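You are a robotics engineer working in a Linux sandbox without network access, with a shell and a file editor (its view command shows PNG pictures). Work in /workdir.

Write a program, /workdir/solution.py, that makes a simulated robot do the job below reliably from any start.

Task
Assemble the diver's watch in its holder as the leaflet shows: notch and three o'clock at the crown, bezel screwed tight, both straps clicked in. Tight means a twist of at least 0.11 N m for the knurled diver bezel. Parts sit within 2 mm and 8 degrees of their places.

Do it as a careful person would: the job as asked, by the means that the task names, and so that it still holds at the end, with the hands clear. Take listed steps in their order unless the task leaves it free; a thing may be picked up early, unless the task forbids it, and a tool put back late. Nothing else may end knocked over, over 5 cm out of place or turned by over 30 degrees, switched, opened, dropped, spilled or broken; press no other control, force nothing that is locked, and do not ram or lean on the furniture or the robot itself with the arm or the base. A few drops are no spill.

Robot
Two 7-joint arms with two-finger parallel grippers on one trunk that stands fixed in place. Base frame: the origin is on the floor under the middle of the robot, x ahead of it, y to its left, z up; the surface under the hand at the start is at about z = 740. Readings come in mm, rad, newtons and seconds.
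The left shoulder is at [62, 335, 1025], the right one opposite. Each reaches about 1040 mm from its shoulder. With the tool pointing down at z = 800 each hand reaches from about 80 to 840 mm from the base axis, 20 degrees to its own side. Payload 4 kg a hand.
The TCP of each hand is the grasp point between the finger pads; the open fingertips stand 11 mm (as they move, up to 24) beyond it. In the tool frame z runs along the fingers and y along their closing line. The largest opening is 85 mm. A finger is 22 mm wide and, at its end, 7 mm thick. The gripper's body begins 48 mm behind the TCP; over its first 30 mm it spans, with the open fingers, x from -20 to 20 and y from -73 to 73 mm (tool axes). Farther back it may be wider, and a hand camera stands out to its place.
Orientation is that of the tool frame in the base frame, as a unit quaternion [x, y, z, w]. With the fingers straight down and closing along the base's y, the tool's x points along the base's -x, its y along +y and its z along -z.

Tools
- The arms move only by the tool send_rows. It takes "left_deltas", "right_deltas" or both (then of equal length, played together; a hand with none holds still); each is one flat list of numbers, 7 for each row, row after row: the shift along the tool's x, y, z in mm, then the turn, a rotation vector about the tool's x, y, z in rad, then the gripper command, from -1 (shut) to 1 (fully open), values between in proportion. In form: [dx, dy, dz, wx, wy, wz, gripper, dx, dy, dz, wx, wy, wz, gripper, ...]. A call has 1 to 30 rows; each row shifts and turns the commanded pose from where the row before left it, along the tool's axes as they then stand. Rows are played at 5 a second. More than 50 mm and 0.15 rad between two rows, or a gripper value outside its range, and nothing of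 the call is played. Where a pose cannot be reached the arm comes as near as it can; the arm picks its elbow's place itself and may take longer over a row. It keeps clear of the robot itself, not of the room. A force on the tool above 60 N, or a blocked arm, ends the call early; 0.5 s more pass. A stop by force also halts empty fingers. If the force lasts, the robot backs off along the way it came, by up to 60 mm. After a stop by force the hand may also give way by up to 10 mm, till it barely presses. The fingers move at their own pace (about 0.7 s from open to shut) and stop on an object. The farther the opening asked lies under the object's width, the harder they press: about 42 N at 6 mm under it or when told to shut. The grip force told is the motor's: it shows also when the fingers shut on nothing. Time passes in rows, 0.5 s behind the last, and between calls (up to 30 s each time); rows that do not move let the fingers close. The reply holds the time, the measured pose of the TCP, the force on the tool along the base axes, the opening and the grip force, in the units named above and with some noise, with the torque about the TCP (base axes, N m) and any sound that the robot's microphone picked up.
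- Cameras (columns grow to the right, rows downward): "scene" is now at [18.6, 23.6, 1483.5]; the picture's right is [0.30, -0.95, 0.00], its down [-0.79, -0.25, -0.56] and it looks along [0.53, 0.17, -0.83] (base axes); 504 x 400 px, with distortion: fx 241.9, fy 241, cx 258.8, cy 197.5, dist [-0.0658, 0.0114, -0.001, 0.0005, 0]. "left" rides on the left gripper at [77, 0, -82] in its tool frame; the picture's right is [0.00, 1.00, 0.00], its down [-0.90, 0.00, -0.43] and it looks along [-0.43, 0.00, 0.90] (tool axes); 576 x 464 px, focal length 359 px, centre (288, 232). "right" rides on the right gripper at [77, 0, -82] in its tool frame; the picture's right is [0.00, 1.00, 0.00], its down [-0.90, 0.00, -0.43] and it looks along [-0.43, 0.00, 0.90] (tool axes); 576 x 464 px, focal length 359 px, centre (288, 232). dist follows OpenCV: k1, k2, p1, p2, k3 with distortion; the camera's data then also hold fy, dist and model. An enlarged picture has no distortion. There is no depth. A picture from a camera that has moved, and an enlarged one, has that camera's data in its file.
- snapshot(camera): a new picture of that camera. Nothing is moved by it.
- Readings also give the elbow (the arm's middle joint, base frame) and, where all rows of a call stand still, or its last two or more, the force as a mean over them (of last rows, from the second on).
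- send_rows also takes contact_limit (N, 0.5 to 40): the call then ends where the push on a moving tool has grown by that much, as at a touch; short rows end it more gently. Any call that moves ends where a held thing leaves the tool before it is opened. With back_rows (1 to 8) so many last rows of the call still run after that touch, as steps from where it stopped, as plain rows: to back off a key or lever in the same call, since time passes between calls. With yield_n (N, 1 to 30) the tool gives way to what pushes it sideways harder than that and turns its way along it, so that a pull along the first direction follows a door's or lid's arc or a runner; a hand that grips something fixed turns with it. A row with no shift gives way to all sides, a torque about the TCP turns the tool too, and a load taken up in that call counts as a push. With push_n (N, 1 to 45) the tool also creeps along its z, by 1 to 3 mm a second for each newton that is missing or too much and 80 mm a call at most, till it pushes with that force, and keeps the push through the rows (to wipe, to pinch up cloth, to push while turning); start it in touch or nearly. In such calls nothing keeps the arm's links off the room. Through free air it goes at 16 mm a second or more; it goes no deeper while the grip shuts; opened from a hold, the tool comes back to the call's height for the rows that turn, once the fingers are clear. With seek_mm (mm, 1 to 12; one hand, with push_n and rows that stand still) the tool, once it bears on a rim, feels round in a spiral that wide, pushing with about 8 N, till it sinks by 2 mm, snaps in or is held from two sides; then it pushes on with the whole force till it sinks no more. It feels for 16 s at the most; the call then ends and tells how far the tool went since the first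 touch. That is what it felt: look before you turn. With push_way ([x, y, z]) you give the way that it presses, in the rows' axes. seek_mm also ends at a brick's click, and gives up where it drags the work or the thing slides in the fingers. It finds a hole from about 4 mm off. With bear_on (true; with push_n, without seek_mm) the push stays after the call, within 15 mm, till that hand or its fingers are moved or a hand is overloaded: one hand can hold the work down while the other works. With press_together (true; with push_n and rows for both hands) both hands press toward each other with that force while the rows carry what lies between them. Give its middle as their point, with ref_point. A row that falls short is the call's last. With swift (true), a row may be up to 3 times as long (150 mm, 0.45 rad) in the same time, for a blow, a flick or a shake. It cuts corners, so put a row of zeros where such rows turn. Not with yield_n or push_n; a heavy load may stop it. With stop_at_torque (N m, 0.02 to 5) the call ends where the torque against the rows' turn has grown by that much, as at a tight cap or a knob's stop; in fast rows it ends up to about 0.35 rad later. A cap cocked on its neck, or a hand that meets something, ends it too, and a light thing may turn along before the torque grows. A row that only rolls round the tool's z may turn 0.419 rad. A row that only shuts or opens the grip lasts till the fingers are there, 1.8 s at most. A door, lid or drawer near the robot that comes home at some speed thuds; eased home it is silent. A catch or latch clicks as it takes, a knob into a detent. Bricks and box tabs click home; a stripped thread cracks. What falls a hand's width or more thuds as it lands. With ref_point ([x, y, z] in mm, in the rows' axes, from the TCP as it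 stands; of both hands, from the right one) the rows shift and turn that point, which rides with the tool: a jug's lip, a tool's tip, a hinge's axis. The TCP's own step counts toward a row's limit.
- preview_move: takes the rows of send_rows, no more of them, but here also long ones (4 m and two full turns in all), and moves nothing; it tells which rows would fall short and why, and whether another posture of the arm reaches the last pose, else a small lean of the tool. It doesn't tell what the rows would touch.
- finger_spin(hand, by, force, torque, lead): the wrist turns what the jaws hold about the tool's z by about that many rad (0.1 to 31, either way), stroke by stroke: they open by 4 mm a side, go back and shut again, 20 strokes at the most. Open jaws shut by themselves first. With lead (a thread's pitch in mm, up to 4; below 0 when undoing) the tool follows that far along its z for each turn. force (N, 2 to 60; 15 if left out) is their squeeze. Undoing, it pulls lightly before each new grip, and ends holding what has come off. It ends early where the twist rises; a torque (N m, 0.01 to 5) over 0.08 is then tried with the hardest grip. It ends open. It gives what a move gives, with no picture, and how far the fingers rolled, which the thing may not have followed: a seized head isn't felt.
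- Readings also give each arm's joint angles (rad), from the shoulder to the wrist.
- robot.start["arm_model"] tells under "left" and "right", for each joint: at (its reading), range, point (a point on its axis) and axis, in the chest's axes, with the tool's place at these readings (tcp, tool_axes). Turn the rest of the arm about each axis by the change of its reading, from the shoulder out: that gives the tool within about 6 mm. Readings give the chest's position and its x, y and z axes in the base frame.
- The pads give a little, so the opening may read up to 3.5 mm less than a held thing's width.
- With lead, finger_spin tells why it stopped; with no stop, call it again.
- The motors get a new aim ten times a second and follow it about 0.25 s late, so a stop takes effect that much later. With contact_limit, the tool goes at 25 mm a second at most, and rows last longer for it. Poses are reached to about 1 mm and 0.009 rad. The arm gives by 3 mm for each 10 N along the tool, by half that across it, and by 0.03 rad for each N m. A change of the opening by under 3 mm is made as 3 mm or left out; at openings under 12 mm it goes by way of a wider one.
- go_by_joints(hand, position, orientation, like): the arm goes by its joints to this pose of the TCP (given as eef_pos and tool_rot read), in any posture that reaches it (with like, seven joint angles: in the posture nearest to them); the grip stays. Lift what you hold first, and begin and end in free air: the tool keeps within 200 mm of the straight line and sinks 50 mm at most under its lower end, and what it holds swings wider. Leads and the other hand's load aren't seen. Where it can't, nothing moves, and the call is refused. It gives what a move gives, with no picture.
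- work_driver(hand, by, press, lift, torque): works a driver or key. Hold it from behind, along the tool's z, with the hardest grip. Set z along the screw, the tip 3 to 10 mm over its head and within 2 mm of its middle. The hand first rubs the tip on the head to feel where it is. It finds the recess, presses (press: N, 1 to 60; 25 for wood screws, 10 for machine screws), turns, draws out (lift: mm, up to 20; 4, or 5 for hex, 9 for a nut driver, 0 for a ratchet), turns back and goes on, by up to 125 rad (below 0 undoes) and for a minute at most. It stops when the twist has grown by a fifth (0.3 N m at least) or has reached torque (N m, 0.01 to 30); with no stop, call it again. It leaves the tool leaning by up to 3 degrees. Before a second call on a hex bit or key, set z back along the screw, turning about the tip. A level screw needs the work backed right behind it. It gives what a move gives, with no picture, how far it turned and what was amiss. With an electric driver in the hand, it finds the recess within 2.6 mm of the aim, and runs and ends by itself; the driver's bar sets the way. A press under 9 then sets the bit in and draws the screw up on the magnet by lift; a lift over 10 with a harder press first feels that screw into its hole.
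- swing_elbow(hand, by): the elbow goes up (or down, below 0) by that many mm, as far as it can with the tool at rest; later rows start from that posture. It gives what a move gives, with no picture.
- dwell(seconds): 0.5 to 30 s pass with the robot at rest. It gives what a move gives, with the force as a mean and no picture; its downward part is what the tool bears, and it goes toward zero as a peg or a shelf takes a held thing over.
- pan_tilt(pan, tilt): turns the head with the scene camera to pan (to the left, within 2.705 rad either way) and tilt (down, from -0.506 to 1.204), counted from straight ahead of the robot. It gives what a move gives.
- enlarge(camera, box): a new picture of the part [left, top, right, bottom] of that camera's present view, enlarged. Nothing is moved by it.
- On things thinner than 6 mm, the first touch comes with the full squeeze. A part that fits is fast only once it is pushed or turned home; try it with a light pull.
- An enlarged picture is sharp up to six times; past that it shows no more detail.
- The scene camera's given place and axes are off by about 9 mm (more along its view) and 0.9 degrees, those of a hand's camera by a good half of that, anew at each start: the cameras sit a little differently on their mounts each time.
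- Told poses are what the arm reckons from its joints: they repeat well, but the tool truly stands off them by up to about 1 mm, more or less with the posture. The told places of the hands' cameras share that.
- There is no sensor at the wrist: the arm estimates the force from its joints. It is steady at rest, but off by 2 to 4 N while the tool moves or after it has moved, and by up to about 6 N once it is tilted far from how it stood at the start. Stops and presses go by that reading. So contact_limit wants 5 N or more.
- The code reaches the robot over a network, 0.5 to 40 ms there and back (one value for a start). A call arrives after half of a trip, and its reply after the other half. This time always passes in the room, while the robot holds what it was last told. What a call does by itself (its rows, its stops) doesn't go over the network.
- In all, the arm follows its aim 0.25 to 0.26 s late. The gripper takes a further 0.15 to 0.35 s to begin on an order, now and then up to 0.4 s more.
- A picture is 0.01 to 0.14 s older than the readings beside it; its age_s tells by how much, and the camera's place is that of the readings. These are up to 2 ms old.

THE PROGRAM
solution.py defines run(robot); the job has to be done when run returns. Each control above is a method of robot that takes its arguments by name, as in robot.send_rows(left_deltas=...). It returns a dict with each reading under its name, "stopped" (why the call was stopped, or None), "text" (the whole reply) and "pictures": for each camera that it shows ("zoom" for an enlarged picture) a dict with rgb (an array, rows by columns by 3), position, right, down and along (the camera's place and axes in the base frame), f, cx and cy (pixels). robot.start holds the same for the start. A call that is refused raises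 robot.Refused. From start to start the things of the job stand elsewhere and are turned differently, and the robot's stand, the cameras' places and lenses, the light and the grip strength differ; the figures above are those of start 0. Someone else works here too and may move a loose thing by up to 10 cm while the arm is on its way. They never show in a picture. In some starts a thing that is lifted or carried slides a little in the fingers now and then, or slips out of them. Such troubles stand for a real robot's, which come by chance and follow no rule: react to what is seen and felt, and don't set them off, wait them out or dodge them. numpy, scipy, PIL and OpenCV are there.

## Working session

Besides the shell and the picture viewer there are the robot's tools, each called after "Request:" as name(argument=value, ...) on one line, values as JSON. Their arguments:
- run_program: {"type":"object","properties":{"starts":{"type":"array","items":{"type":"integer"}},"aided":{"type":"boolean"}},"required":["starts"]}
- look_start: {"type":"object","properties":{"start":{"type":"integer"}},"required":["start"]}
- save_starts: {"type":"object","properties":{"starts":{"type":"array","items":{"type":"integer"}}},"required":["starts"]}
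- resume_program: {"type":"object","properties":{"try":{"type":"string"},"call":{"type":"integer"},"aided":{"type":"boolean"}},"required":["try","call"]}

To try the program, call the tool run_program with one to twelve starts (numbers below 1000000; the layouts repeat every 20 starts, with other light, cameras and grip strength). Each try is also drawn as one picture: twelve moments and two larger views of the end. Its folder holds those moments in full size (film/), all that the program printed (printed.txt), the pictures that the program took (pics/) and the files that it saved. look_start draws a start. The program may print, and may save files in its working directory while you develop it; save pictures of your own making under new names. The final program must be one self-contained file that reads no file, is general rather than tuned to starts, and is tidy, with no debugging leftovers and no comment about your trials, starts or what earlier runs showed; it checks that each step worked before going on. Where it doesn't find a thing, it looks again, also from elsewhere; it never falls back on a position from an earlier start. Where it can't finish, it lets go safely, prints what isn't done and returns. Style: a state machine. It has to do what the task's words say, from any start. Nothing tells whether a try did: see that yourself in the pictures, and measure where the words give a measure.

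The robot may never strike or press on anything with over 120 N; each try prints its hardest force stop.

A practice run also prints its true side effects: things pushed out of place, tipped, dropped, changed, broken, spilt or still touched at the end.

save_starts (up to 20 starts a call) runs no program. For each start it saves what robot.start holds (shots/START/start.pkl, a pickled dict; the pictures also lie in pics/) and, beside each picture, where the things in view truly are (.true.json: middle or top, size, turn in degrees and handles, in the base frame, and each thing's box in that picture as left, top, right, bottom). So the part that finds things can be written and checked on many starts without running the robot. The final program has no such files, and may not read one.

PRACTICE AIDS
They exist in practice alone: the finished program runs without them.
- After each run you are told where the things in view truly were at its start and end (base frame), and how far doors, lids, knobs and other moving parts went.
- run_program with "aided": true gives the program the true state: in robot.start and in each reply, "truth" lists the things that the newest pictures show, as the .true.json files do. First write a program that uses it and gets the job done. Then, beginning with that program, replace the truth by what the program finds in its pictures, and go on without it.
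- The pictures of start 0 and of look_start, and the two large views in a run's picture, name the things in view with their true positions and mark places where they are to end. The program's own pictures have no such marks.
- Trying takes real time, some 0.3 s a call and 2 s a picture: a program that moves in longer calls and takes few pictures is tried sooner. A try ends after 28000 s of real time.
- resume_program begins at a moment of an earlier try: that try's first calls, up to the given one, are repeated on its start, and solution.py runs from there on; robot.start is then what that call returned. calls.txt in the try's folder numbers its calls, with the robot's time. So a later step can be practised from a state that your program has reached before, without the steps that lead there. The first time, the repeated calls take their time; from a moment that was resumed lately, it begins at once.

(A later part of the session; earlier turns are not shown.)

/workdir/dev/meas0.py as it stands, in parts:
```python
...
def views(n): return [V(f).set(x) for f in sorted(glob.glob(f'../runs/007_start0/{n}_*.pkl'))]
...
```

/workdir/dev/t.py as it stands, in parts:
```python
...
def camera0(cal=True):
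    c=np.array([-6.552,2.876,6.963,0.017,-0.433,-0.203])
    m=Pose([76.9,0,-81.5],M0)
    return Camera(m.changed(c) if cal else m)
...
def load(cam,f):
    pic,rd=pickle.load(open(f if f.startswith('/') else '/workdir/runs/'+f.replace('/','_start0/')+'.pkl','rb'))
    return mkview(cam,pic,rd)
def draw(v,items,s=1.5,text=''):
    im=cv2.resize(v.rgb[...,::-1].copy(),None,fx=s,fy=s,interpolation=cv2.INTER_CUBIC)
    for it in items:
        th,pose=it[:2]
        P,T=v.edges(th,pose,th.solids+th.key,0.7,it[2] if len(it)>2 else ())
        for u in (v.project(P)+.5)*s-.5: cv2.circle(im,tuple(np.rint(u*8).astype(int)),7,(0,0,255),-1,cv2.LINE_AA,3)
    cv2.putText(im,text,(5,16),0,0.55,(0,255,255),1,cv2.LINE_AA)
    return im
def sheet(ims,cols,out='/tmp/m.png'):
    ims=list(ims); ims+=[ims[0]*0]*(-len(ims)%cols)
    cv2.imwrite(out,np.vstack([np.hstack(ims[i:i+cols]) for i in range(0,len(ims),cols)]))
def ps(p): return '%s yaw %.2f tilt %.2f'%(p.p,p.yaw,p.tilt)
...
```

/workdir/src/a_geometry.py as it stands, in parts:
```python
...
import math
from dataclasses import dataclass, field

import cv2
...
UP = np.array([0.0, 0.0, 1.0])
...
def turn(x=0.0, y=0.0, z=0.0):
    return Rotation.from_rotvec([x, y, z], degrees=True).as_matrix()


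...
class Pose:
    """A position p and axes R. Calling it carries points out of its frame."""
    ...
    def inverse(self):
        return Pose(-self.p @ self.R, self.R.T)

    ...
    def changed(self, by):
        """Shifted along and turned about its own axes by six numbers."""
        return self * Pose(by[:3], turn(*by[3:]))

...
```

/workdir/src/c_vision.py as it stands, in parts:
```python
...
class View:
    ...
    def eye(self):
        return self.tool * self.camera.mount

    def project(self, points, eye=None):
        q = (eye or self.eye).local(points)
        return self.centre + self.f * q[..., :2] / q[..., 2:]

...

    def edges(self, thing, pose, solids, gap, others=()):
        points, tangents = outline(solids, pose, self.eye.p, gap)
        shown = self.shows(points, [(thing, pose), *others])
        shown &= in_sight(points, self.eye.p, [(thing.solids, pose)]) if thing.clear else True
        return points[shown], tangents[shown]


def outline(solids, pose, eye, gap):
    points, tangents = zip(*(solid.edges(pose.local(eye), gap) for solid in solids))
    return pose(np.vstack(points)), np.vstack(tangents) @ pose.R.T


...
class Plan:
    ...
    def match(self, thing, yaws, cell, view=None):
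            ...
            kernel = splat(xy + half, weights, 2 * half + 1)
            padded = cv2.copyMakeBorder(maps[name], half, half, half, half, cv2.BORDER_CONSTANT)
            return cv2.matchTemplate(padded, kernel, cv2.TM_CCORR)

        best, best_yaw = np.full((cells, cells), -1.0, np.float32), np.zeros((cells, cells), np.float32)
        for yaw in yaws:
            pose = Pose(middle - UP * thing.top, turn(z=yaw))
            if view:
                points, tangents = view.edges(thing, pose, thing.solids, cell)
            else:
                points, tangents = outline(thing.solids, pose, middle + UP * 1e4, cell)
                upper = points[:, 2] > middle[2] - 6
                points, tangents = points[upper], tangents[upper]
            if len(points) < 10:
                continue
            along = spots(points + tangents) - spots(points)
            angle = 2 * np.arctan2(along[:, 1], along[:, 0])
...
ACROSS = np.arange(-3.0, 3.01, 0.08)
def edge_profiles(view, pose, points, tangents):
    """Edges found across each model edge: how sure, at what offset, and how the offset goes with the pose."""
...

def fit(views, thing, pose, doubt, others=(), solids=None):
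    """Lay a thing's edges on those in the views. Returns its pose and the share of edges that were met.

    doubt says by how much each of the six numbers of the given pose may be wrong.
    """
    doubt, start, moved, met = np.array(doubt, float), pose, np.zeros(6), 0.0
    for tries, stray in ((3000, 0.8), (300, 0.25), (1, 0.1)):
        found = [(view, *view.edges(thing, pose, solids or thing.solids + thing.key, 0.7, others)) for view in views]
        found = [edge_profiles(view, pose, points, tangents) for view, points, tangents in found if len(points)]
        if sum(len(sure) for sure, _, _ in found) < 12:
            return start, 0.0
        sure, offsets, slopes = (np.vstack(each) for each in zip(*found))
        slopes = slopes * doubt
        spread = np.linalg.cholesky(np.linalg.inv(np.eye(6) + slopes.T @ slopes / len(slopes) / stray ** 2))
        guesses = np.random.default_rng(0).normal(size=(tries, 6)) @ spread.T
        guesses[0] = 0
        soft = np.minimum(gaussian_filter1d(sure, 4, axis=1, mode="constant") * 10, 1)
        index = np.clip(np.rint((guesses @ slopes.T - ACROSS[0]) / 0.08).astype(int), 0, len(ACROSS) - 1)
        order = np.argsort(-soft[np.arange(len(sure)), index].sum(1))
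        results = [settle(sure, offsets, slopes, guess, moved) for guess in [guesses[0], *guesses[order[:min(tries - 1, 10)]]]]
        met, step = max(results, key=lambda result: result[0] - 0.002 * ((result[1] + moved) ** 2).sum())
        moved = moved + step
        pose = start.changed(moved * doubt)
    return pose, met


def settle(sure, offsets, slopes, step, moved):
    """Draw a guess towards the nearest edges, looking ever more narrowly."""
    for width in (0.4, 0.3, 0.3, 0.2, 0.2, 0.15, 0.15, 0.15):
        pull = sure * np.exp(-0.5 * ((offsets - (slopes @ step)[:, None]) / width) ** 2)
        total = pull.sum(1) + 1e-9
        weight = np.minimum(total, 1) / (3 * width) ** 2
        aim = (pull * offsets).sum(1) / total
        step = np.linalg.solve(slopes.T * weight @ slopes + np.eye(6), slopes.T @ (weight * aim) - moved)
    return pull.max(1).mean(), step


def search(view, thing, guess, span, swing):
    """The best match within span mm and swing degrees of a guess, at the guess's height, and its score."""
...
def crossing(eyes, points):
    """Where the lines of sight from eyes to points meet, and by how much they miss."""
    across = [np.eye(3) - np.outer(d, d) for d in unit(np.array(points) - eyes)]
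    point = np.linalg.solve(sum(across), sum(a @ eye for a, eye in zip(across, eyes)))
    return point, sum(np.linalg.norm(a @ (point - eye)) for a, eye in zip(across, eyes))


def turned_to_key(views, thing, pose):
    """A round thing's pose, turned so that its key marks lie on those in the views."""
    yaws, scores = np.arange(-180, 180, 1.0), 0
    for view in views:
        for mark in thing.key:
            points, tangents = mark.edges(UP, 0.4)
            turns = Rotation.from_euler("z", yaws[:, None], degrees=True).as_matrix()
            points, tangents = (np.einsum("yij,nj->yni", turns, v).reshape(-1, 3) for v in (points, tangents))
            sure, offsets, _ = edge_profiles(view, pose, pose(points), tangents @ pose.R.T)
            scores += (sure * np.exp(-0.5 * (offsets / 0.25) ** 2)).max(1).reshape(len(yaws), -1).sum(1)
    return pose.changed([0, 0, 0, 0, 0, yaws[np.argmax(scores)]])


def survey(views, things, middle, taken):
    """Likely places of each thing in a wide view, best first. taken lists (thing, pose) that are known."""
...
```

View /workdir/start0/pics/000_left.png

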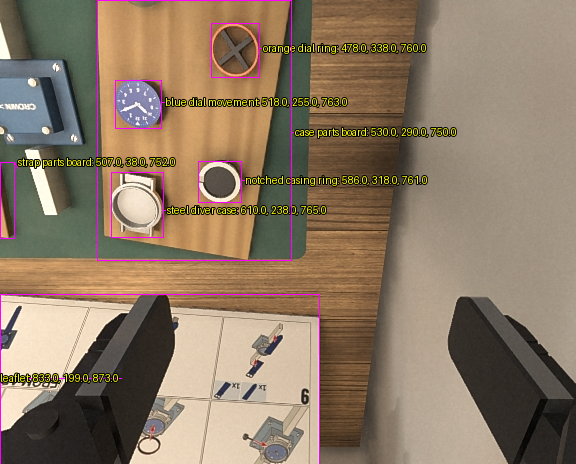

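```bash
cd /workdir; for f in e2 e3 e4 e14 e15 e16; do echo "#### $f"; cat dev/$f.py; done | cut -c1-200; ls runs; ls runs/022_start0; python3 - <<'E'
import pickle
s=pickle.load(open('shots/0/start.pkl','rb'))
print([k for k in s]); print(s['arm_model']['left'])
import json,glob
for f in glob.glob('shots/0/pics/*scene*.true.json'):
    for t in json.load(open(f))['things'] if isinstance(json.load(open(f)),dict) else json.load(open(f)): print({k:v for k,v in t.items() if k!='box'})
E
```

```text
#### e2
def run(robot):
    a=Arm(robot)
    X=Rz(-99)[:,0]; Y=Rz(-99)[:,1]
    k=np.array([608,64,0])+X*7.2+Y*.5
    pick(a,'crown',k+X*8.5,-279,8.8,763.3-3,-270,open_by=10,squeeze=7)
    X=Rz(-90)[:,0]
    tip=8.5+3.25+15.3
    c=H+X*(23.6+tip+2); c[2]=768.9-3+ext(8.8)
    a.go(c+UP*25,ori(-270)); a.go(c+UP*5,step=8); a.land(c); a.show('before'); a.zoom(c-UP*20-X*15,40,'crown_3')
    for i in range(8):
        o=a.go(a.p-X*2.5,hold=2); a.show('push %d'%i); 
        if i in(2,5,7): a.zoom(a.p-UP*20-X*15,40,'crown_p%d'%i)
        if o['stopped']: break
    print(o['text'])
#### e3
def run(robot):
    a=Arm(robot); a.g=1.8/42.5-1
    X=Rz(-90)[:,0]
    a.p=a.p-X*1.3; a.R=ori(-270)
    for i in range(4):
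        o=a.go(a.p-X*1.5,hold=2); a.show('push %d'%i); 
        if o['stopped'] or abs(o['left_mean force'][1])>25: break
    a.zoom(a.p-UP*20-X*15,40,'crown_p')
    a.go(a.pose()[0]-X*.3,hold=2); a.show('relax')
    a.width(18,3); a.go(a.p+UP*30,step=8); a.zoom(H+UP*8+X*8,60,'crown_5')
    pick(a,'oring',[479.2,338.3],-281,38.5,759+0.3,-270)
    put(a,'oring',H,-270,38.5,H[2]+11.6,-281)
    pick(a,'crys',[430.8,272.1],-281,38.4,759+1.4,-270)
    put(a,'crys',H,-270,38.4,H[2]+11.6,-281)
    pick(a,'bezel',[595.9,-12.2],-189,46.5,759+2,-270)
    c=np.array([H[0],H[1],H[2]+11.5+2+ext(46.5)])
    a.go(c+UP*15,ori(-180)); a.land(c+UP*3); a.zoom(H+UP*12,60,'bezel_3')
    for i in range(4):
        o=a.go(a.p-UP*2.2,hold=2); a.show('down %d'%i); a.zoom(H+UP*12,60,'bezel_d%d'%i)
        if o['left_mean force'][2]>6: break
#### e4
def run(robot):
    a=Arm(robot); a.g=-1
    X=Rz(-90)[:,0]
    a.p=a.p-X*1.3; a.R=ori(-270)
    for i in range(9):
        o=a.go(a.p-X*2.5,hold=2); a.show('push %d'%i); 
        if o['stopped'] or abs(o['left_mean force'][1])>40 or 'click' in o['text']: break
    a.zoom(a.p-UP*20-X*15,40,'crown_p')
    a.go(a.pose()[0]+X*1,hold=2); a.show('relax')
    a.width(18,3); a.go(a.p+UP*30,step=8); a.zoom(H+UP*8+X*8,60,'crown_5')
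    a.width(10); c=np.array([587.4,317.7,759+3.5+24.4+6])
    a.go(c+UP*30,ori(-270)); a.land(c)
    for i in range(7):
        o=a.go(a.p-UP*2.2,hold=3); a.show('touch'); 
        if o['left_mean force'][2]>10: break
    a.zoom(a.pose()[0]-UP*24,50,'touch')
    a.go(a.p+UP*30)
#### e14
def tr(a):
    o=a.call('snapshot',camera='left')
    print('    ',[(t['name'][:5],t['centre'],t['yaw'],t['tilt'],t['foot_top_z']) for t in o.get('truth',[]) if ('strap' in t['name'] or 'case' in t['name'] or 'crown' in t['name']) and 'board' not in 
def press(a,C,U,s,name):
    a.width(0,4); c=C+U*s*(25.6+11); c[2]=C[2]+8+24
    a.go(c+UP*15); a.land(c+UP*1.5); o=a.path([],hold=3); F0=np.array(o['left_mean force'])
    F=np.zeros(3)
    for i in range(16):
        want=0.3*(F[2]+4) if F[2]>1.5 else 0; side=F@(U*s)
        o=a.go(a.p-UP*2.3-U*s*(np.clip((want-side)/1.5+0.75*U[0]*s,-2,2.5) if want else 0),hold=2,step=1.5); a.show('press'); F=np.array(o['left_mean force'])-F0
        if i%2: tr(a)
        if F[2]>45 or 'snap' in o['text']: break
    a.zoom(C+U*s*30+UP*6,50,name+'_6')
    p=a.pose()[0]; a.go(p+U*s*1.0,step=4); a.go(a.p+UP*30,step=8); a.zoom(C+U*s*30+UP*6,50,name+'_7'); tr(a)
def run(robot):
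    a=Arm(robot)
    X=Rz(-99)[:,0]; Y=Rz(-99)[:,1]
    C=np.array([522.0,154.9,764.1]); U=Rz(-93)[:,1]
    press(a,C,U,1,'short')
    for name,e,s in (('long',np.array([457,10,0])+Y*57.5-X*.25,-1),):
        pick(a,name,e+Y*s*18.5,-189,23.2,758.5,-270 if s>0 else -183,open_by=10,squeeze=8)
        c=C+U*s*(24.6+18.5); c[2]=C[2]+2.1-0.5+ext(23.2)
        a.go(c+UP*25,ori(-183)); a.land(c+UP*7)
        for i in range(6):
            o=a.go(a.p-UP*2.3,hold=2); a.show('down'); 
            if o['left_mean force'][2]>8 or 'click' in o['text']: break
        a.go(a.pose()[0]); a.width(33,3); a.go(a.p+UP*25,step=8)
    press(a,C,U,-1,'long')
#### e15
def tr(a):
    o=a.call('snapshot',camera='left')
    print('    ',[(t['name'][:5],t['centre'],t['yaw'],t['tilt'],t['foot_top_z']) for t in o.get('truth',[]) if ('diver strap' in t['name'] or 'diver case' in t['name'])],[x for x in o['text'].split('\
def run(robot):
    a=Arm(robot)
    C=np.array([522.0,154.9,764.1]); U=Rz(-94)[:,1]
    for s in (1,-1):
        if s<0: U=Rz(-92)[:,1]
        c=C+U*s*(24.6+19.5); c[2]=C[2]+2.1-0.5+ext(23.2)
        a.width(33,3); a.go(c+UP*25,ori(-183)); a.land(c); a.width(20,3); a.show('grip'); tr(a)
        for i in range(3):
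            a.go(a.p+UP*2.3,hold=2); a.show('pull'); tr(a)
        a.go(c,step=2.3); a.width(33,3); a.go(c+UP*25); tr(a)
#### e16
def run(robot):
    a=Arm(robot)
    R=ori(-180,-25.5); p=np.array([450,180,1200.])-R@CAMP
    a.turn(np.array([480,250,1060.]),0,-180); o=a.go(p,R)
    o=a.call('snapshot',camera='left'); pics=[o['pictures']['left']]
    for j in range(3):
        for i in range(3):
            pics.append(a.call('enlarge',camera='left',box=[i*192,round(j*464/3),(i+1)*192,round((j+1)*464/3)])['pictures']['zoom'])
    pickle.dump((pics,{k:v for k,v in o.items() if k!='pictures'},robot.start['truth']),open('survey.pkl','wb'))
002_start1
003_start0
004_start0
005_start0
006_start0
007_start0
008_start0
009_start0
010_start0
011_start0
012_start0
013_start0
014_start0
015_start0
016_start0
017_start0
018_start0
019_start0
020_start0
021_start0
022_start0
023_start0
024_start0
025_start1
026_start1
026_start13
026_start6
calls.txt
film
film.png
long_0.pkl
long_0.png
long_1.pkl
long_1.png
long_2.pkl
long_2.png
long_6.pkl
long_6.png
long_7.pkl
long_7.png
pics
printed.txt
short_6.pkl
short_6.png
short_7.pkl
short_7.png
solution.py
['stopped', 'text', 'time_s', 'left_eef_pos', 'left_tool_rot', 'left_wrist_force', 'left_moment', 'left_width', 'left_grip_force', 'left_joint angles', 'left_elbow', 'right_eef_pos', 'right_tool_rot', 'right_wrist_force', 'right_moment', 'right_width', 'right_grip_force', 'right_joint angles', 'right_elbow', 'chest position', 'chest axes', 'head pan, tilt', 'pictures', 'arm_model']
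{'at': [0.40963, 0.60179, 0.93707, 1.3741, -0.48084, 1.4022, -2.62044], 'range': [[-3.05433, 3.05433], [-2.19911, 2.19911], [-3.05433, 3.05433], [0.03491, 2.53073], [-3.05433, 3.05433], [-2.04204, 2.04204], [-3.05433, 3.05433]], 'point': [[60.0, 330.0, -128.4], [62.1, 334.9, 0.0], [173.9, 293.4, 173.4], [285.6, 240.8, 343.9], [466.2, 337.8, 306.1], [556.9, 389.6, 288.3], [557.0, 389.5, 120.9]], 'axis': [[0.0, 0.0, -1.0], [0.3982, 0.9173, 0.0], [0.5193, -0.2254, 0.8243], [-0.3735, 0.8077, 0.4562], [0.8554, 0.4902, -0.1676], [-0.4972, 0.8677, 0.0002], [0.0001, 0.0003, -1.0]], 'slides': [False, False, False, False, False, False, False], 'tcp': [557.0, 389.5, -21.2], 'tool_axes': [[-1.0, 0.0008, -0.0001], [0.0008, 1.0, 0.0003], [0.0001, 0.0003, -1.0]]}
{'name': 'steel diver case', 'centre': [610.0, 238.0, 765.0], 'size': [47.0, 60.0, 12.0], 'yaw': -101.0, 'tilt': 0, 'foot_top_z': [759.0, 770.0]}
{'name': 'notched casing ring', 'centre': [586.0, 318.0, 761.0], 'size': [38.0, 38.0, 5.0], 'yaw': -101.0, 'tilt': 0, 'foot_top_z': [759.0, 764.0]}
{'name': 'blue dial movement', 'centre': [518.0, 255.0, 763.0], 'size': [38.0, 38.0, 7.0], 'yaw': -101.0, 'tilt': 0, 'foot_top_z': [759.0, 766.0]}
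{'name': 'stemmed diver crown', 'centre': [607.0, 64.0, 763.0], 'size': [22.0, 9.0, 9.0], 'yaw': -99.0, 'tilt': 0, 'foot_top_z': [759.0, 767.0]}
{'name': 'orange dial ring', 'centre': [478.0, 338.0, 760.0], 'size': [38.0, 38.0, 2.0], 'yaw': -101.0, 'tilt': 0, 'foot_top_z': [759.0, 761.0]}
{'name': 'knurled diver bezel', 'centre': [595.0, -12.0, 763.0], 'size': [46.0, 46.0, 7.0], 'yaw': -99.0, 'tilt': 0, 'foot_top_z': [759.0, 766.0]}
{'name': 'short diver strap', 'centre': [470.0, 81.0, 762.0], 'size': [24.0, 89.0, 5.0], 'yaw': -99.0, 'tilt': 0, 'foot_top_z': [759.0, 764.0]}
{'name': 'long diver strap', 'centre': [456.0, 10.0, 761.0], 'size': [24.0, 114.0, 4.0], 'yaw': -99.0, 'tilt': 0, 'foot_top_z': [759.0, 763.0]}
{'name': 'case parts board', 'centre': [530.0, 290.0, 750.0], 'size': [150.0, 270.0, 21.0], 'yaw': -101.0, 'tilt': 0, 'foot_top_z': [740.0, 761.0]}
{'name': 'strap parts board', 'centre': [507.0, 38.0, 752.0], 'size': [150.0, 270.0, 25.0], 'yaw': -99.0, 'tilt': 0, 'foot_top_z': [740.0, 765.0]}
{'name': 'clock battery', 'centre': [407.0, -227.0, 761.0], 'size': [50.0, 14.0, 14.0], 'yaw': -90.0, 'tilt': 0, 'foot_top_z': [754.0, 768.0]}
{'name': 'blue dial pan', 'centre': [570.0, -330.0, 760.0], 'size': [128.0, 128.0, 28.0], 'yaw': -90.0, 'tilt': 0, 'foot_top_z': [746.0, 774.0]}
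{'name': 'rubber shaft washer', 'centre': [407.0, -305.0, 760.0], 'size': [21.0, 21.0, 2.0], 'yaw': -90.0, 'tilt': 0, 'foot_top_z': [759.0, 761.0]}
{'name': 'dial rest', 'centre': [570.0, -330.0, 746.0], 'size': [72.0, 72.0, 12.0], 'yaw': -90.0, 'tilt': 0, 'foot_top_z': [740.0, 752.0]}
{'name': 'leaflet', 'centre': [833.0, 199.0, 873.0], 'size': [420.0, 193.0, 265.0], 'yaw': -95.0, 'tilt': 0, 'foot_top_z': [740.0, 1005.0]}
{'name': 'washer board', 'centre': [407.0, -315.0, 750.0], 'size': [260.0, 100.0, 21.0], 'yaw': -90.0, 'tilt': 0, 'foot_top_z': [740.0, 761.0]}
```

```bash
cd /workdir; ls runs/026_start6 runs/026_start6/pics; ls runs/007_start0 | head -60; python3 - <<'E'
exec(open('dev/t.py').read())
x=pickle.load(open('runs/026_start6/survey.pkl','rb'))
print(type(x),len(x), type(x[0]))
E
```

```text
runs/026_start6:
calls.txt
film
film.png
pics
printed.txt
solution.py
survey.pkl

runs/026_start6/pics:
000_left.json
000_left.png
000_right.json
000_right.png
000_scene.json
000_scene.png
004_left.json
004_left.png
005_zoom.json
005_zoom.png
006_zoom.json
006_zoom.png
007_zoom.json
007_zoom.png
008_zoom.json
008_zoom.png
009_zoom.json
009_zoom.png
010_zoom.json
010_zoom.png
011_zoom.json
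011_zoom.png
012_zoom.json
012_zoom.png
013_zoom.json
013_zoom.png
bezel_180.pkl
bezel_180.png
bezel_20.pkl
bezel_20.png
bezel_270.pkl
bezel_270.png
bezel_90.pkl
bezel_90.png
calls.txt
case_180.pkl
case_180.png
case_20.pkl
case_20.png
case_270.pkl
case_270.png
case_90.pkl
case_90.png
crown_180.pkl
crown_180.png
crown_20.pkl
crown_20.png
crown_270.pkl
crown_270.png
crown_90.pkl
crown_90.png
crys_180.pkl
crys_180.png
crys_20.pkl
crys_20.png
crys_270.pkl
crys_270.png
crys_90.pkl
crys_90.png
film
film.png
fing_0.pkl
fing_0.png
fing_24.pkl
fing_24.png
fing_38.pkl
fing_38.png
fing_46.pkl
fing_46.png
fing_60.pkl
fing_60.png
fing_85.pkl
fing_85.png
fing_9.pkl
fing_9.png
fingz_0.pkl
fingz_0.png
fingz_24.pkl
fingz_24.png
fingz_38.pkl
fingz_38.png
fingz_46.pkl
fingz_46.png
fingz_60.pkl
fingz_60.png
fingz_85.pkl
<class 'tuple'> 3 <class 'list'>
```

```bash
cd /workdir; ls runs/007_start0 | grep pkl | tr '\n' ' '; echo; for r in 008 009 010 011 012 015 019 021; do echo $r: $(ls runs/${r}_start0 | grep pkl | sed 's/.pkl//' | tr '\n' ' '); done; cat dev/e1.py; cat dev/p3.py | head -60
```

```text
bezel_180.pkl bezel_20.pkl bezel_270.pkl bezel_90.pkl case_180.pkl case_20.pkl case_270.pkl case_90.pkl crown_180.pkl crown_20.pkl crown_270.pkl crown_90.pkl crys_180.pkl crys_20.pkl crys_270.pkl crys_90.pkl fing_0.pkl fing_24.pkl fing_38.pkl fing_46.pkl fing_60.pkl fing_85.pkl fing_9.pkl fingz_0.pkl fingz_24.pkl fingz_38.pkl fingz_46.pkl fingz_60.pkl fingz_85.pkl fingz_9.pkl hol_180_0.pkl hol_180_1.pkl hol_180_2.pkl hol_180_3.pkl hol_180_4.pkl hol_180_5.pkl hol_20_0.pkl hol_20_1.pkl hol_20_2.pkl hol_20_3.pkl hol_20_4.pkl hol_20_5.pkl hol_270_0.pkl hol_270_1.pkl hol_270_2.pkl hol_270_3.pkl hol_270_4.pkl hol_270_5.pkl hol_90_0.pkl hol_90_1.pkl hol_90_2.pkl hol_90_3.pkl hol_90_4.pkl hol_90_5.pkl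 holz_180_0.pkl holz_180_1.pkl holz_180_2.pkl holz_180_3.pkl holz_180_4.pkl holz_180_5.pkl holz_20_0.pkl holz_20_1.pkl holz_20_2.pkl holz_20_3.pkl holz_20_4.pkl holz_20_5.pkl holz_270_0.pkl holz_270_1.pkl holz_270_2.pkl holz_270_3.pkl holz_270_4.pkl holz_270_5.pkl holz_90_0.pkl holz_90_1.pkl holz_90_2.pkl holz_90_3.pkl holz_90_4.pkl holz_90_5.pkl long_180.pkl long_20.pkl long_270.pkl long_90.pkl mov_180.pkl mov_20.pkl mov_270.pkl mov_90.pkl oring_180.pkl oring_20.pkl oring_270.pkl oring_90.pkl ring_180.pkl ring_20.pkl ring_270.pkl ring_90.pkl short_180.pkl short_20.pkl short_270.pkl short_90.pkl 
008:
009: side_bezel side_case side_case12 side_crown side_crys side_hol side_hol6 side_holfar side_long side_mov side_oring side_ring side_short top_case top_crown top_hol top_long top_mov top_ring top_short
010: case_0 case_1 case_2 case_3 case_4 case_5 mov_0 mov_1 mov_2 mov_3 mov_4 mov_5 ring_0 ring_1 ring_2 ring_3 ring_4 ring_5
011: crown_0 crown_1 crown_2 crown_3 crown_p2 crown_p5 crown_p7
012: bezel_0 bezel_1 bezel_2 bezel_3 bezel_d0 bezel_d1 bezel_d2 bezel_d3 crown_5 crown_p crys_0 crys_1 crys_2 crys_3 crys_4 crys_5 oring_0 oring_1 oring_2 oring_3 oring_4 oring_5
015: bezel_0 bezel_1 bezel_2 bezel_3 bezel_5 bezel_d0 bezel_d1 bezel_d2 crys_0 crys_1 crys_2 crys_3 crys_4 crys_5 oring_0 oring_1 oring_2 oring_3 oring_4 oring_5
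019: long_0 long_1 long_2 long_3 long_4 long_5 long_6 long_7 short_0 short_1 short_2 short_3 short_4 short_5 short_6 short_7
021: done long_0 long_1 long_2 long_3 p-1_0 p-1_1 p-1_m3 p-1_m6 p1_0 p1_1 p1_m3 p1_m6 ready
def run(robot):
    r=Arm(robot,'right'); r.go([400,-350,1050],DOWN)
    a=Arm(robot); a.turn([600,238,880],0,-191)
    pick(a,'case',[610.9,238.1],-191,47.1,759+3,-191)
    put(a,'case',H,-180,47.1,H[2]+3.3,-191)
    pick(a,'ring',[587.4,317.7],-281,38.4,759+2.6,-180)
    put(a,'ring',H,-270,38.4,H[2]+11.9,-281)
    pick(a,'mov',[519.4,255.4],-281,38.4,759+3.2,-270)
    put(a,'mov',H,-270,38.4,H[2]+11.9,-281)
from plane import *
MT=np.array([[0,-0.903,-0.431],[1,0,0],[0,-0.431,0.903]]);u,_,vt=np.linalg.svd(MT);MT=u@vt
ims=[]
for w in (60,46,38,24):
    v=V(f'../runs/007_start0/fingz_{w}.pkl').set(x)
    Rt=v.C0@MT.T; pt=v.p0-Rt@np.array([76.9,0,-81.5]); W=v.l['left_width']
    print(W,pt-v.l['left_eef_pos'])
    for s in (-1,1):
        ims.append(plane(v,pt+Rt[:,1]*s*W/2,Rt[:,0],Rt[:,2],-14,14,-18,27,0.07,1,5,f'{W} {s}'))
mont(ims,4,'../pics/a.png')
```

View /workdir/runs/026_start6/pics/004_left.png

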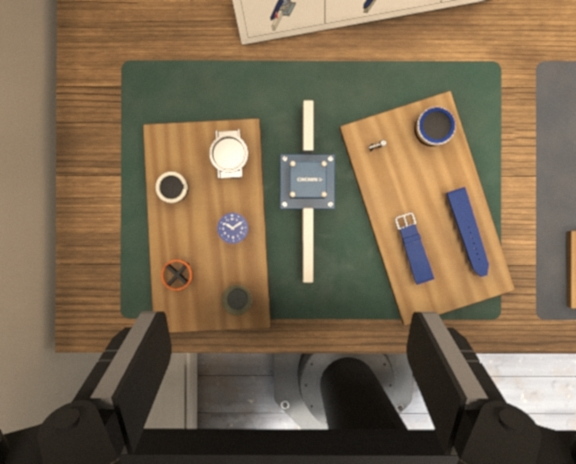

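View /workdir/runs/022_start0/film.png

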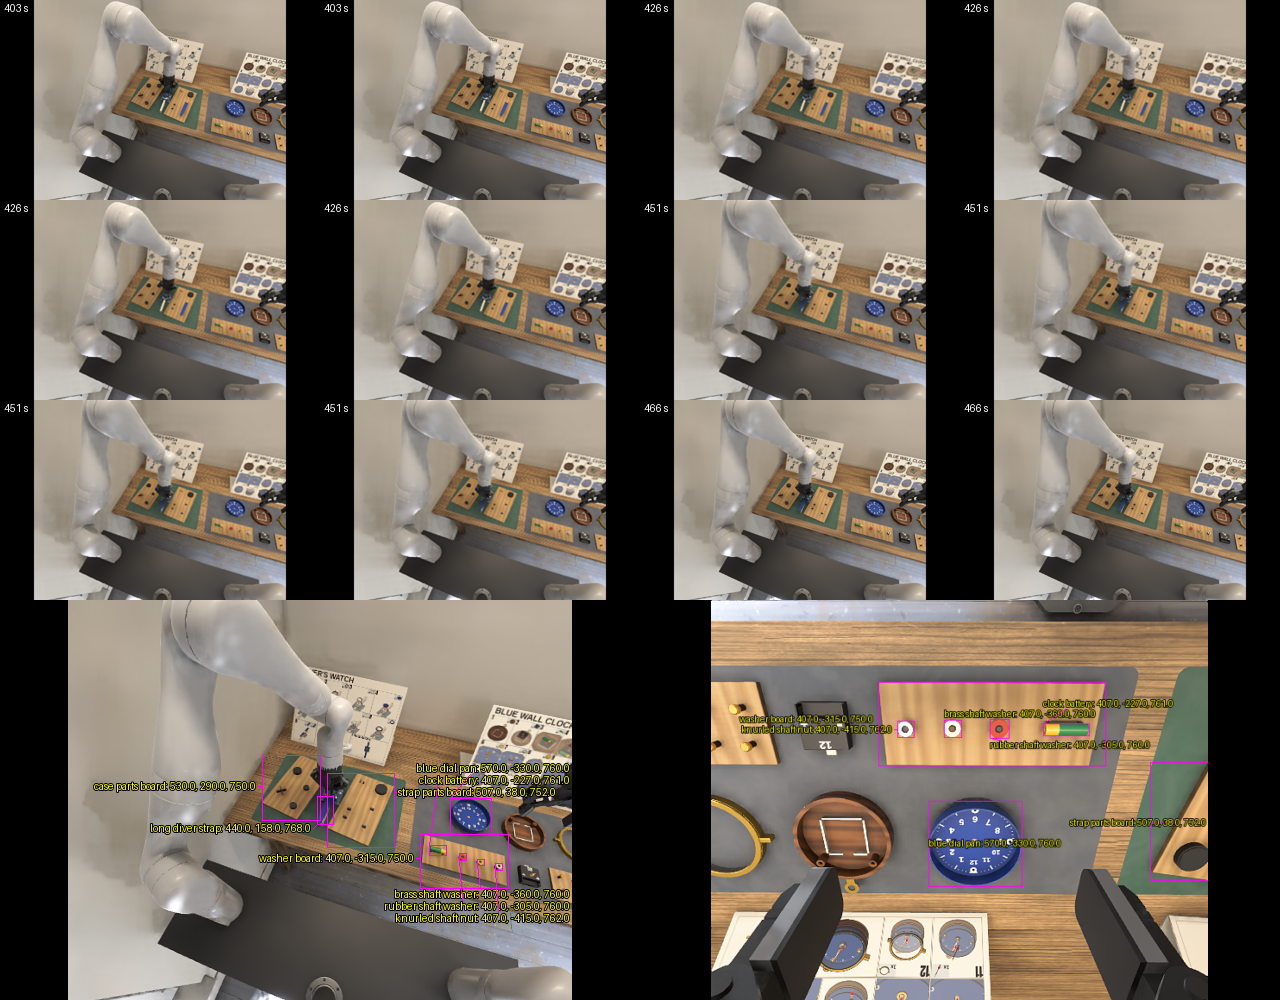

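```bash
cd /workdir; python3 - <<'E'
import re
p='src/c_vision.py'; s=open(p).read()
old=s[s.index("def fit(views"):s.index("def settle(")]
new='''def fit(views, thing, pose, doubt, others=(), about=None):
    """Lay a thing's edges on those in the views. Returns its pose and the share of edges that were met.

    doubt says how far the given pose may be shifted and turned, in its own frame or in that of about.
    """
    doubt, start, moved, met = np.array(doubt, float), about or pose, np.zeros(6), 0.0
    frame, within = start, start.inverse() * pose
    for tries, stray in ((3000, 0.8), (300, 0.25), (1, 0.1)):
        found = [(view, *view.edges(thing, frame * within, 0.7, others)) for view in views]
        found = [edge_profiles(view, frame, points, tangents) for view, points, tangents in found if len(points)]
        if sum(len(sure) for sure, _, _ in found) < 12:
            return pose, 0.0
        sure, offsets, slopes = (np.vstack(each) for each in zip(*found))
        slopes = slopes * doubt
        spread = np.linalg.cholesky(np.linalg.inv(np.eye(6) + slopes.T @ slopes / len(slopes) / stray ** 2))
        guesses = np.random.default_rng(0).normal(size=(tries, 6)) @ spread.T
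        guesses[0] = 0
        soft = np.minimum(gaussian_filter1d(sure, 4, axis=1, mode="constant") * 10, 1)
        index = np.clip(np.rint((guesses @ slopes.T - ACROSS[0]) / 0.08).astype(int), 0, len(ACROSS) - 1)
        order = np.argsort(-soft[np.arange(len(sure)), index].sum(1))
        results = [settle(sure, offsets, slopes, guess, moved) for guess in [guesses[0], *guesses[order[:min(tries - 1, 10)]]]]
        met, step = max(results, key=lambda result: result[0] - 0.002 * ((result[1] + moved) ** 2).sum())
        moved = moved + step
        frame = start.changed(moved * doubt)
    return frame * within, met


'''
s=s.replace(old,new)
s=s.replace('''    def edges(self, thing, pose, solids, gap, others=()):
        points, tangents = outline(solids, pose, self.eye.p, gap)''','''    def edges(self, thing, pose, gap, others=()):
        points, tangents = outline(thing.solids + thing.key, pose, self.eye.p, gap)''')
s=s.replace("view.edges(thing, pose, thing.solids, cell)","view.edges(thing, pose, cell)")
s=s.replace('''def turned_to_key(''','''def locate(views, thing, guess, span, others=()):
    """Search each view at the guess's height, then fit the thing where the lines of sight meet."""
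    poses, scores = zip(*(search(view, thing, guess, span, 15) for view in views))
    top, miss = crossing([view.eye.p for view in views], [pose([0, 0, thing.top]) for pose in poses])
    pose = Pose(top - UP * thing.top, poses[np.argmax(scores)].R)
    if min(scores) < 0.3 * thing.plain or miss > 3 or abs(pose.p[2] - guess.p[2]) > 8:
        return pose, 0.0
    if thing.key:
        pose = turned_to_key(views, thing, fit(views, replace(thing, key=[]), pose, (1, 1, 1.5, 3, 3, 0.01), others)[0])
    return fit(views, thing, pose, (1, 1, 1.5, 3, 3, 3), others)


def turned_to_key(''')
open(p,'w').write(s)
p='src/a_geometry.py'; s=open(p).read()
s=s.replace("from dataclasses import dataclass, field\n","from dataclasses import dataclass, field, replace\nfrom enum import Enum, auto\n")
open(p,'w').write(s)
p='dev/t.py'; s=open(p).read()
s=s.replace("v.edges(th,pose,th.solids+th.key,0.7,","v.edges(th,pose,0.7,")
open(p,'w').write(s)
E
cat > /tmp/t1.py <<'E'
exec(open('/workdir/dev/t.py').read())
cam=camera0()
G={'case':(CASE,[609.5,238,759],-101),'ring':(RING,[586,317.6,759],-101),'mov':(MOVEMENT,[518,255.3,759],-101),'crown':(CROWN,[606.7,64,759],-99),'oring':(DIAL_RING,[477.8,338.2,759],-101),'crys':(CRYSTAL,[429.4,272,759],-101),'bezel':(BEZEL,[594.5,-12.3,759],-99),'short':(SHORT_STRAP,[469.6,81,759],-99),'long':(LONG_STRAP,[455.6,10,759],-99)}
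ims=[]
for n,(th,p,yaw) in G.items():
    vs=[load(cam,f'007/{n}_{b}') for b in (180,270,90,20)]
    t=time.time(); pose,met=locate(vs[:2],th,Pose(np.array(p)+[3,-4,0],turn(z=yaw+5)),15); t=time.time()-t
    p4,m4=fit(vs,th,pose,(1,1,1.5,3,3,3))
    print(n,ps(pose),'met %.2f'%met,'%.1fs'%t,'| 4:',ps(p4),'%.2f'%m4)
    ims.append(draw(vs[1],[(th,p4)],1.0,n))
sheet(ims,3)
E
python3 /tmp/t1.py
```

```text
case [609.65 238.07 758.91] yaw -100.57 tilt 0.65 met 0.46 4.3s | 4: [609.64 237.94 759.02] yaw -100.45 tilt 0.44 0.37
ring [586.21 317.37 759.13] yaw -79.48 tilt 0.12 met 0.82 0.6s | 4: [586.1  317.42 758.95] yaw -79.87 tilt 0.23 0.67
mov [518.17 255.31 759.25] yaw -100.82 tilt 0.52 met 0.64 0.9s | 4: [518.18 255.24 759.36] yaw -100.79 tilt 0.25 0.53
crown [606.58  64.01 758.43] yaw -99.16 tilt 0.67 met 0.50 0.3s | 4: [606.75  63.94 759.02] yaw -99.44 tilt 0.77 0.42
oring [477.99 337.86 759.19] yaw -96.00 tilt 0.60 met 0.63 0.2s | 4: [477.93 337.93 759.1 ] yaw -96.01 tilt 0.35 0.59
crys [430.21 272.11 758.21] yaw -95.98 tilt 2.20 met 0.54 0.1s | 4: [429.85 272.   758.29] yaw -95.99 tilt 0.40 0.50
bezel [594.53 -12.08 758.77] yaw -94.00 tilt 0.34 met 0.63 0.4s | 4: [594.54 -12.22 758.91] yaw -94.01 tilt 0.28 0.56
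short [470.02  80.56 758.9 ] yaw -99.15 tilt 1.67 met 0.55 1.3s | 4: [469.98  80.55 758.78] yaw -99.26 tilt 0.59 0.50
long [456.25  10.03 759.08] yaw -99.14 tilt 1.72 met 0.63 1.4s | 4: [456.    10.01 759.24] yaw -99.09 tilt 2.05 0.57
```

View /tmp/m.png

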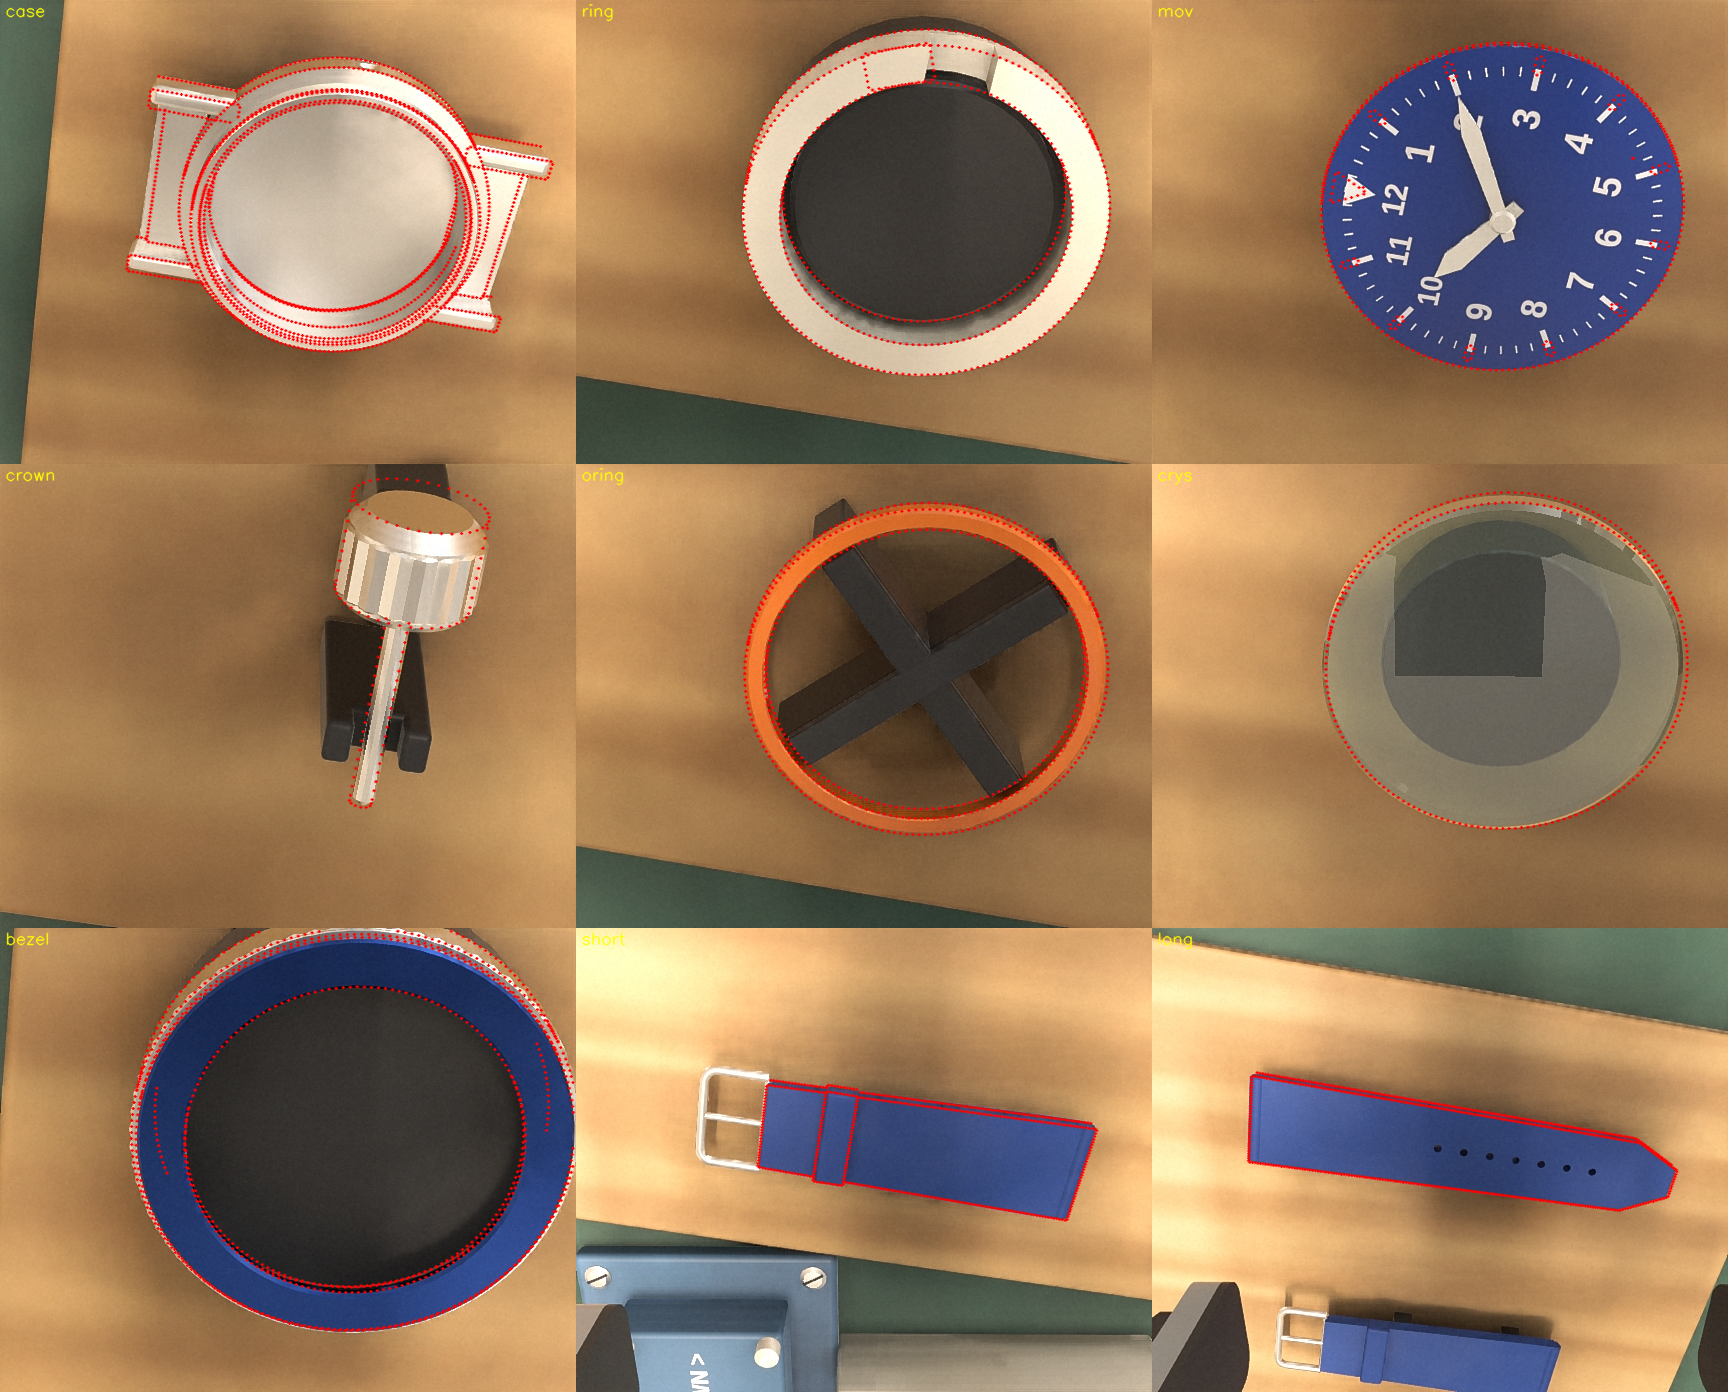

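```bash
cd /workdir; cat >> dev/t.py <<'E'
def rect(v,pose,x0,x1,y0,y1,z,px=0.05,step=1,text=''):
    X,Y=np.meshgrid(np.arange(x0,x1,px)+px/2,np.arange(y1,y0,-px)-px/2)
    uv=v.project(pose(np.dstack([X,Y,X*0+z]))).astype(np.float32)
    im=cv2.remap(v.rgb[...,::-1].copy(),uv,None,cv2.INTER_CUBIC)
    for x in np.arange(np.ceil(x0/step)*step,x1,step):
        u=int((x-x0)/px); cv2.line(im,(u,0),(u,10 if x%5 else 22),(0,0,255),1)
        if x%5==0: cv2.putText(im,'%g'%x,(u+2,32),0,0.45,(0,0,255),1,cv2.LINE_AA)
    for y in np.arange(np.ceil(y0/step)*step,y1,step):
        u=int((y1-y)/px); cv2.line(im,(0,u),(10 if y%5 else 22,u),(0,0,255),1)
        if y%5==0: cv2.putText(im,'%g'%y,(24,u+4),0,0.45,(0,0,255),1,cv2.LINE_AA)
    cv2.putText(im,text,(60,im.shape[0]-8),0,0.5,(0,255,255),1,cv2.LINE_AA)
    return im
E
cat > /tmp/t2.py <<'E'
exec(open('/workdir/dev/t.py').read())
cam=camera0()
ring=Pose([586.1,317.42,758.95],turn(z=-100.8)); mov=Pose([518.18,255.24,759.3],turn(z=-100.8)); cr=Pose([606.75,63.94,759.02],turn(z=-99.4))
ims=[rect(load(cam,f'007/ring_{b}'),ring,6,26,-10,10,5.1,text=str(b)) for b in (180,270,90,20)]
v=load(cam,'007/mov_270')
ims+=[rect(v,mov,-10,10,2,22,5.2),rect(v,mov,2,22,-10,10,5.2)]
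ims+=[rect(load(cam,f'007/crown_{b}'),cr,-12,13,-12.5,12.5,4.4,px=0.0625) for b in (180,20)]
sheet(ims,4)
E
python3 /tmp/t2.py
```

```text
(no output)
```

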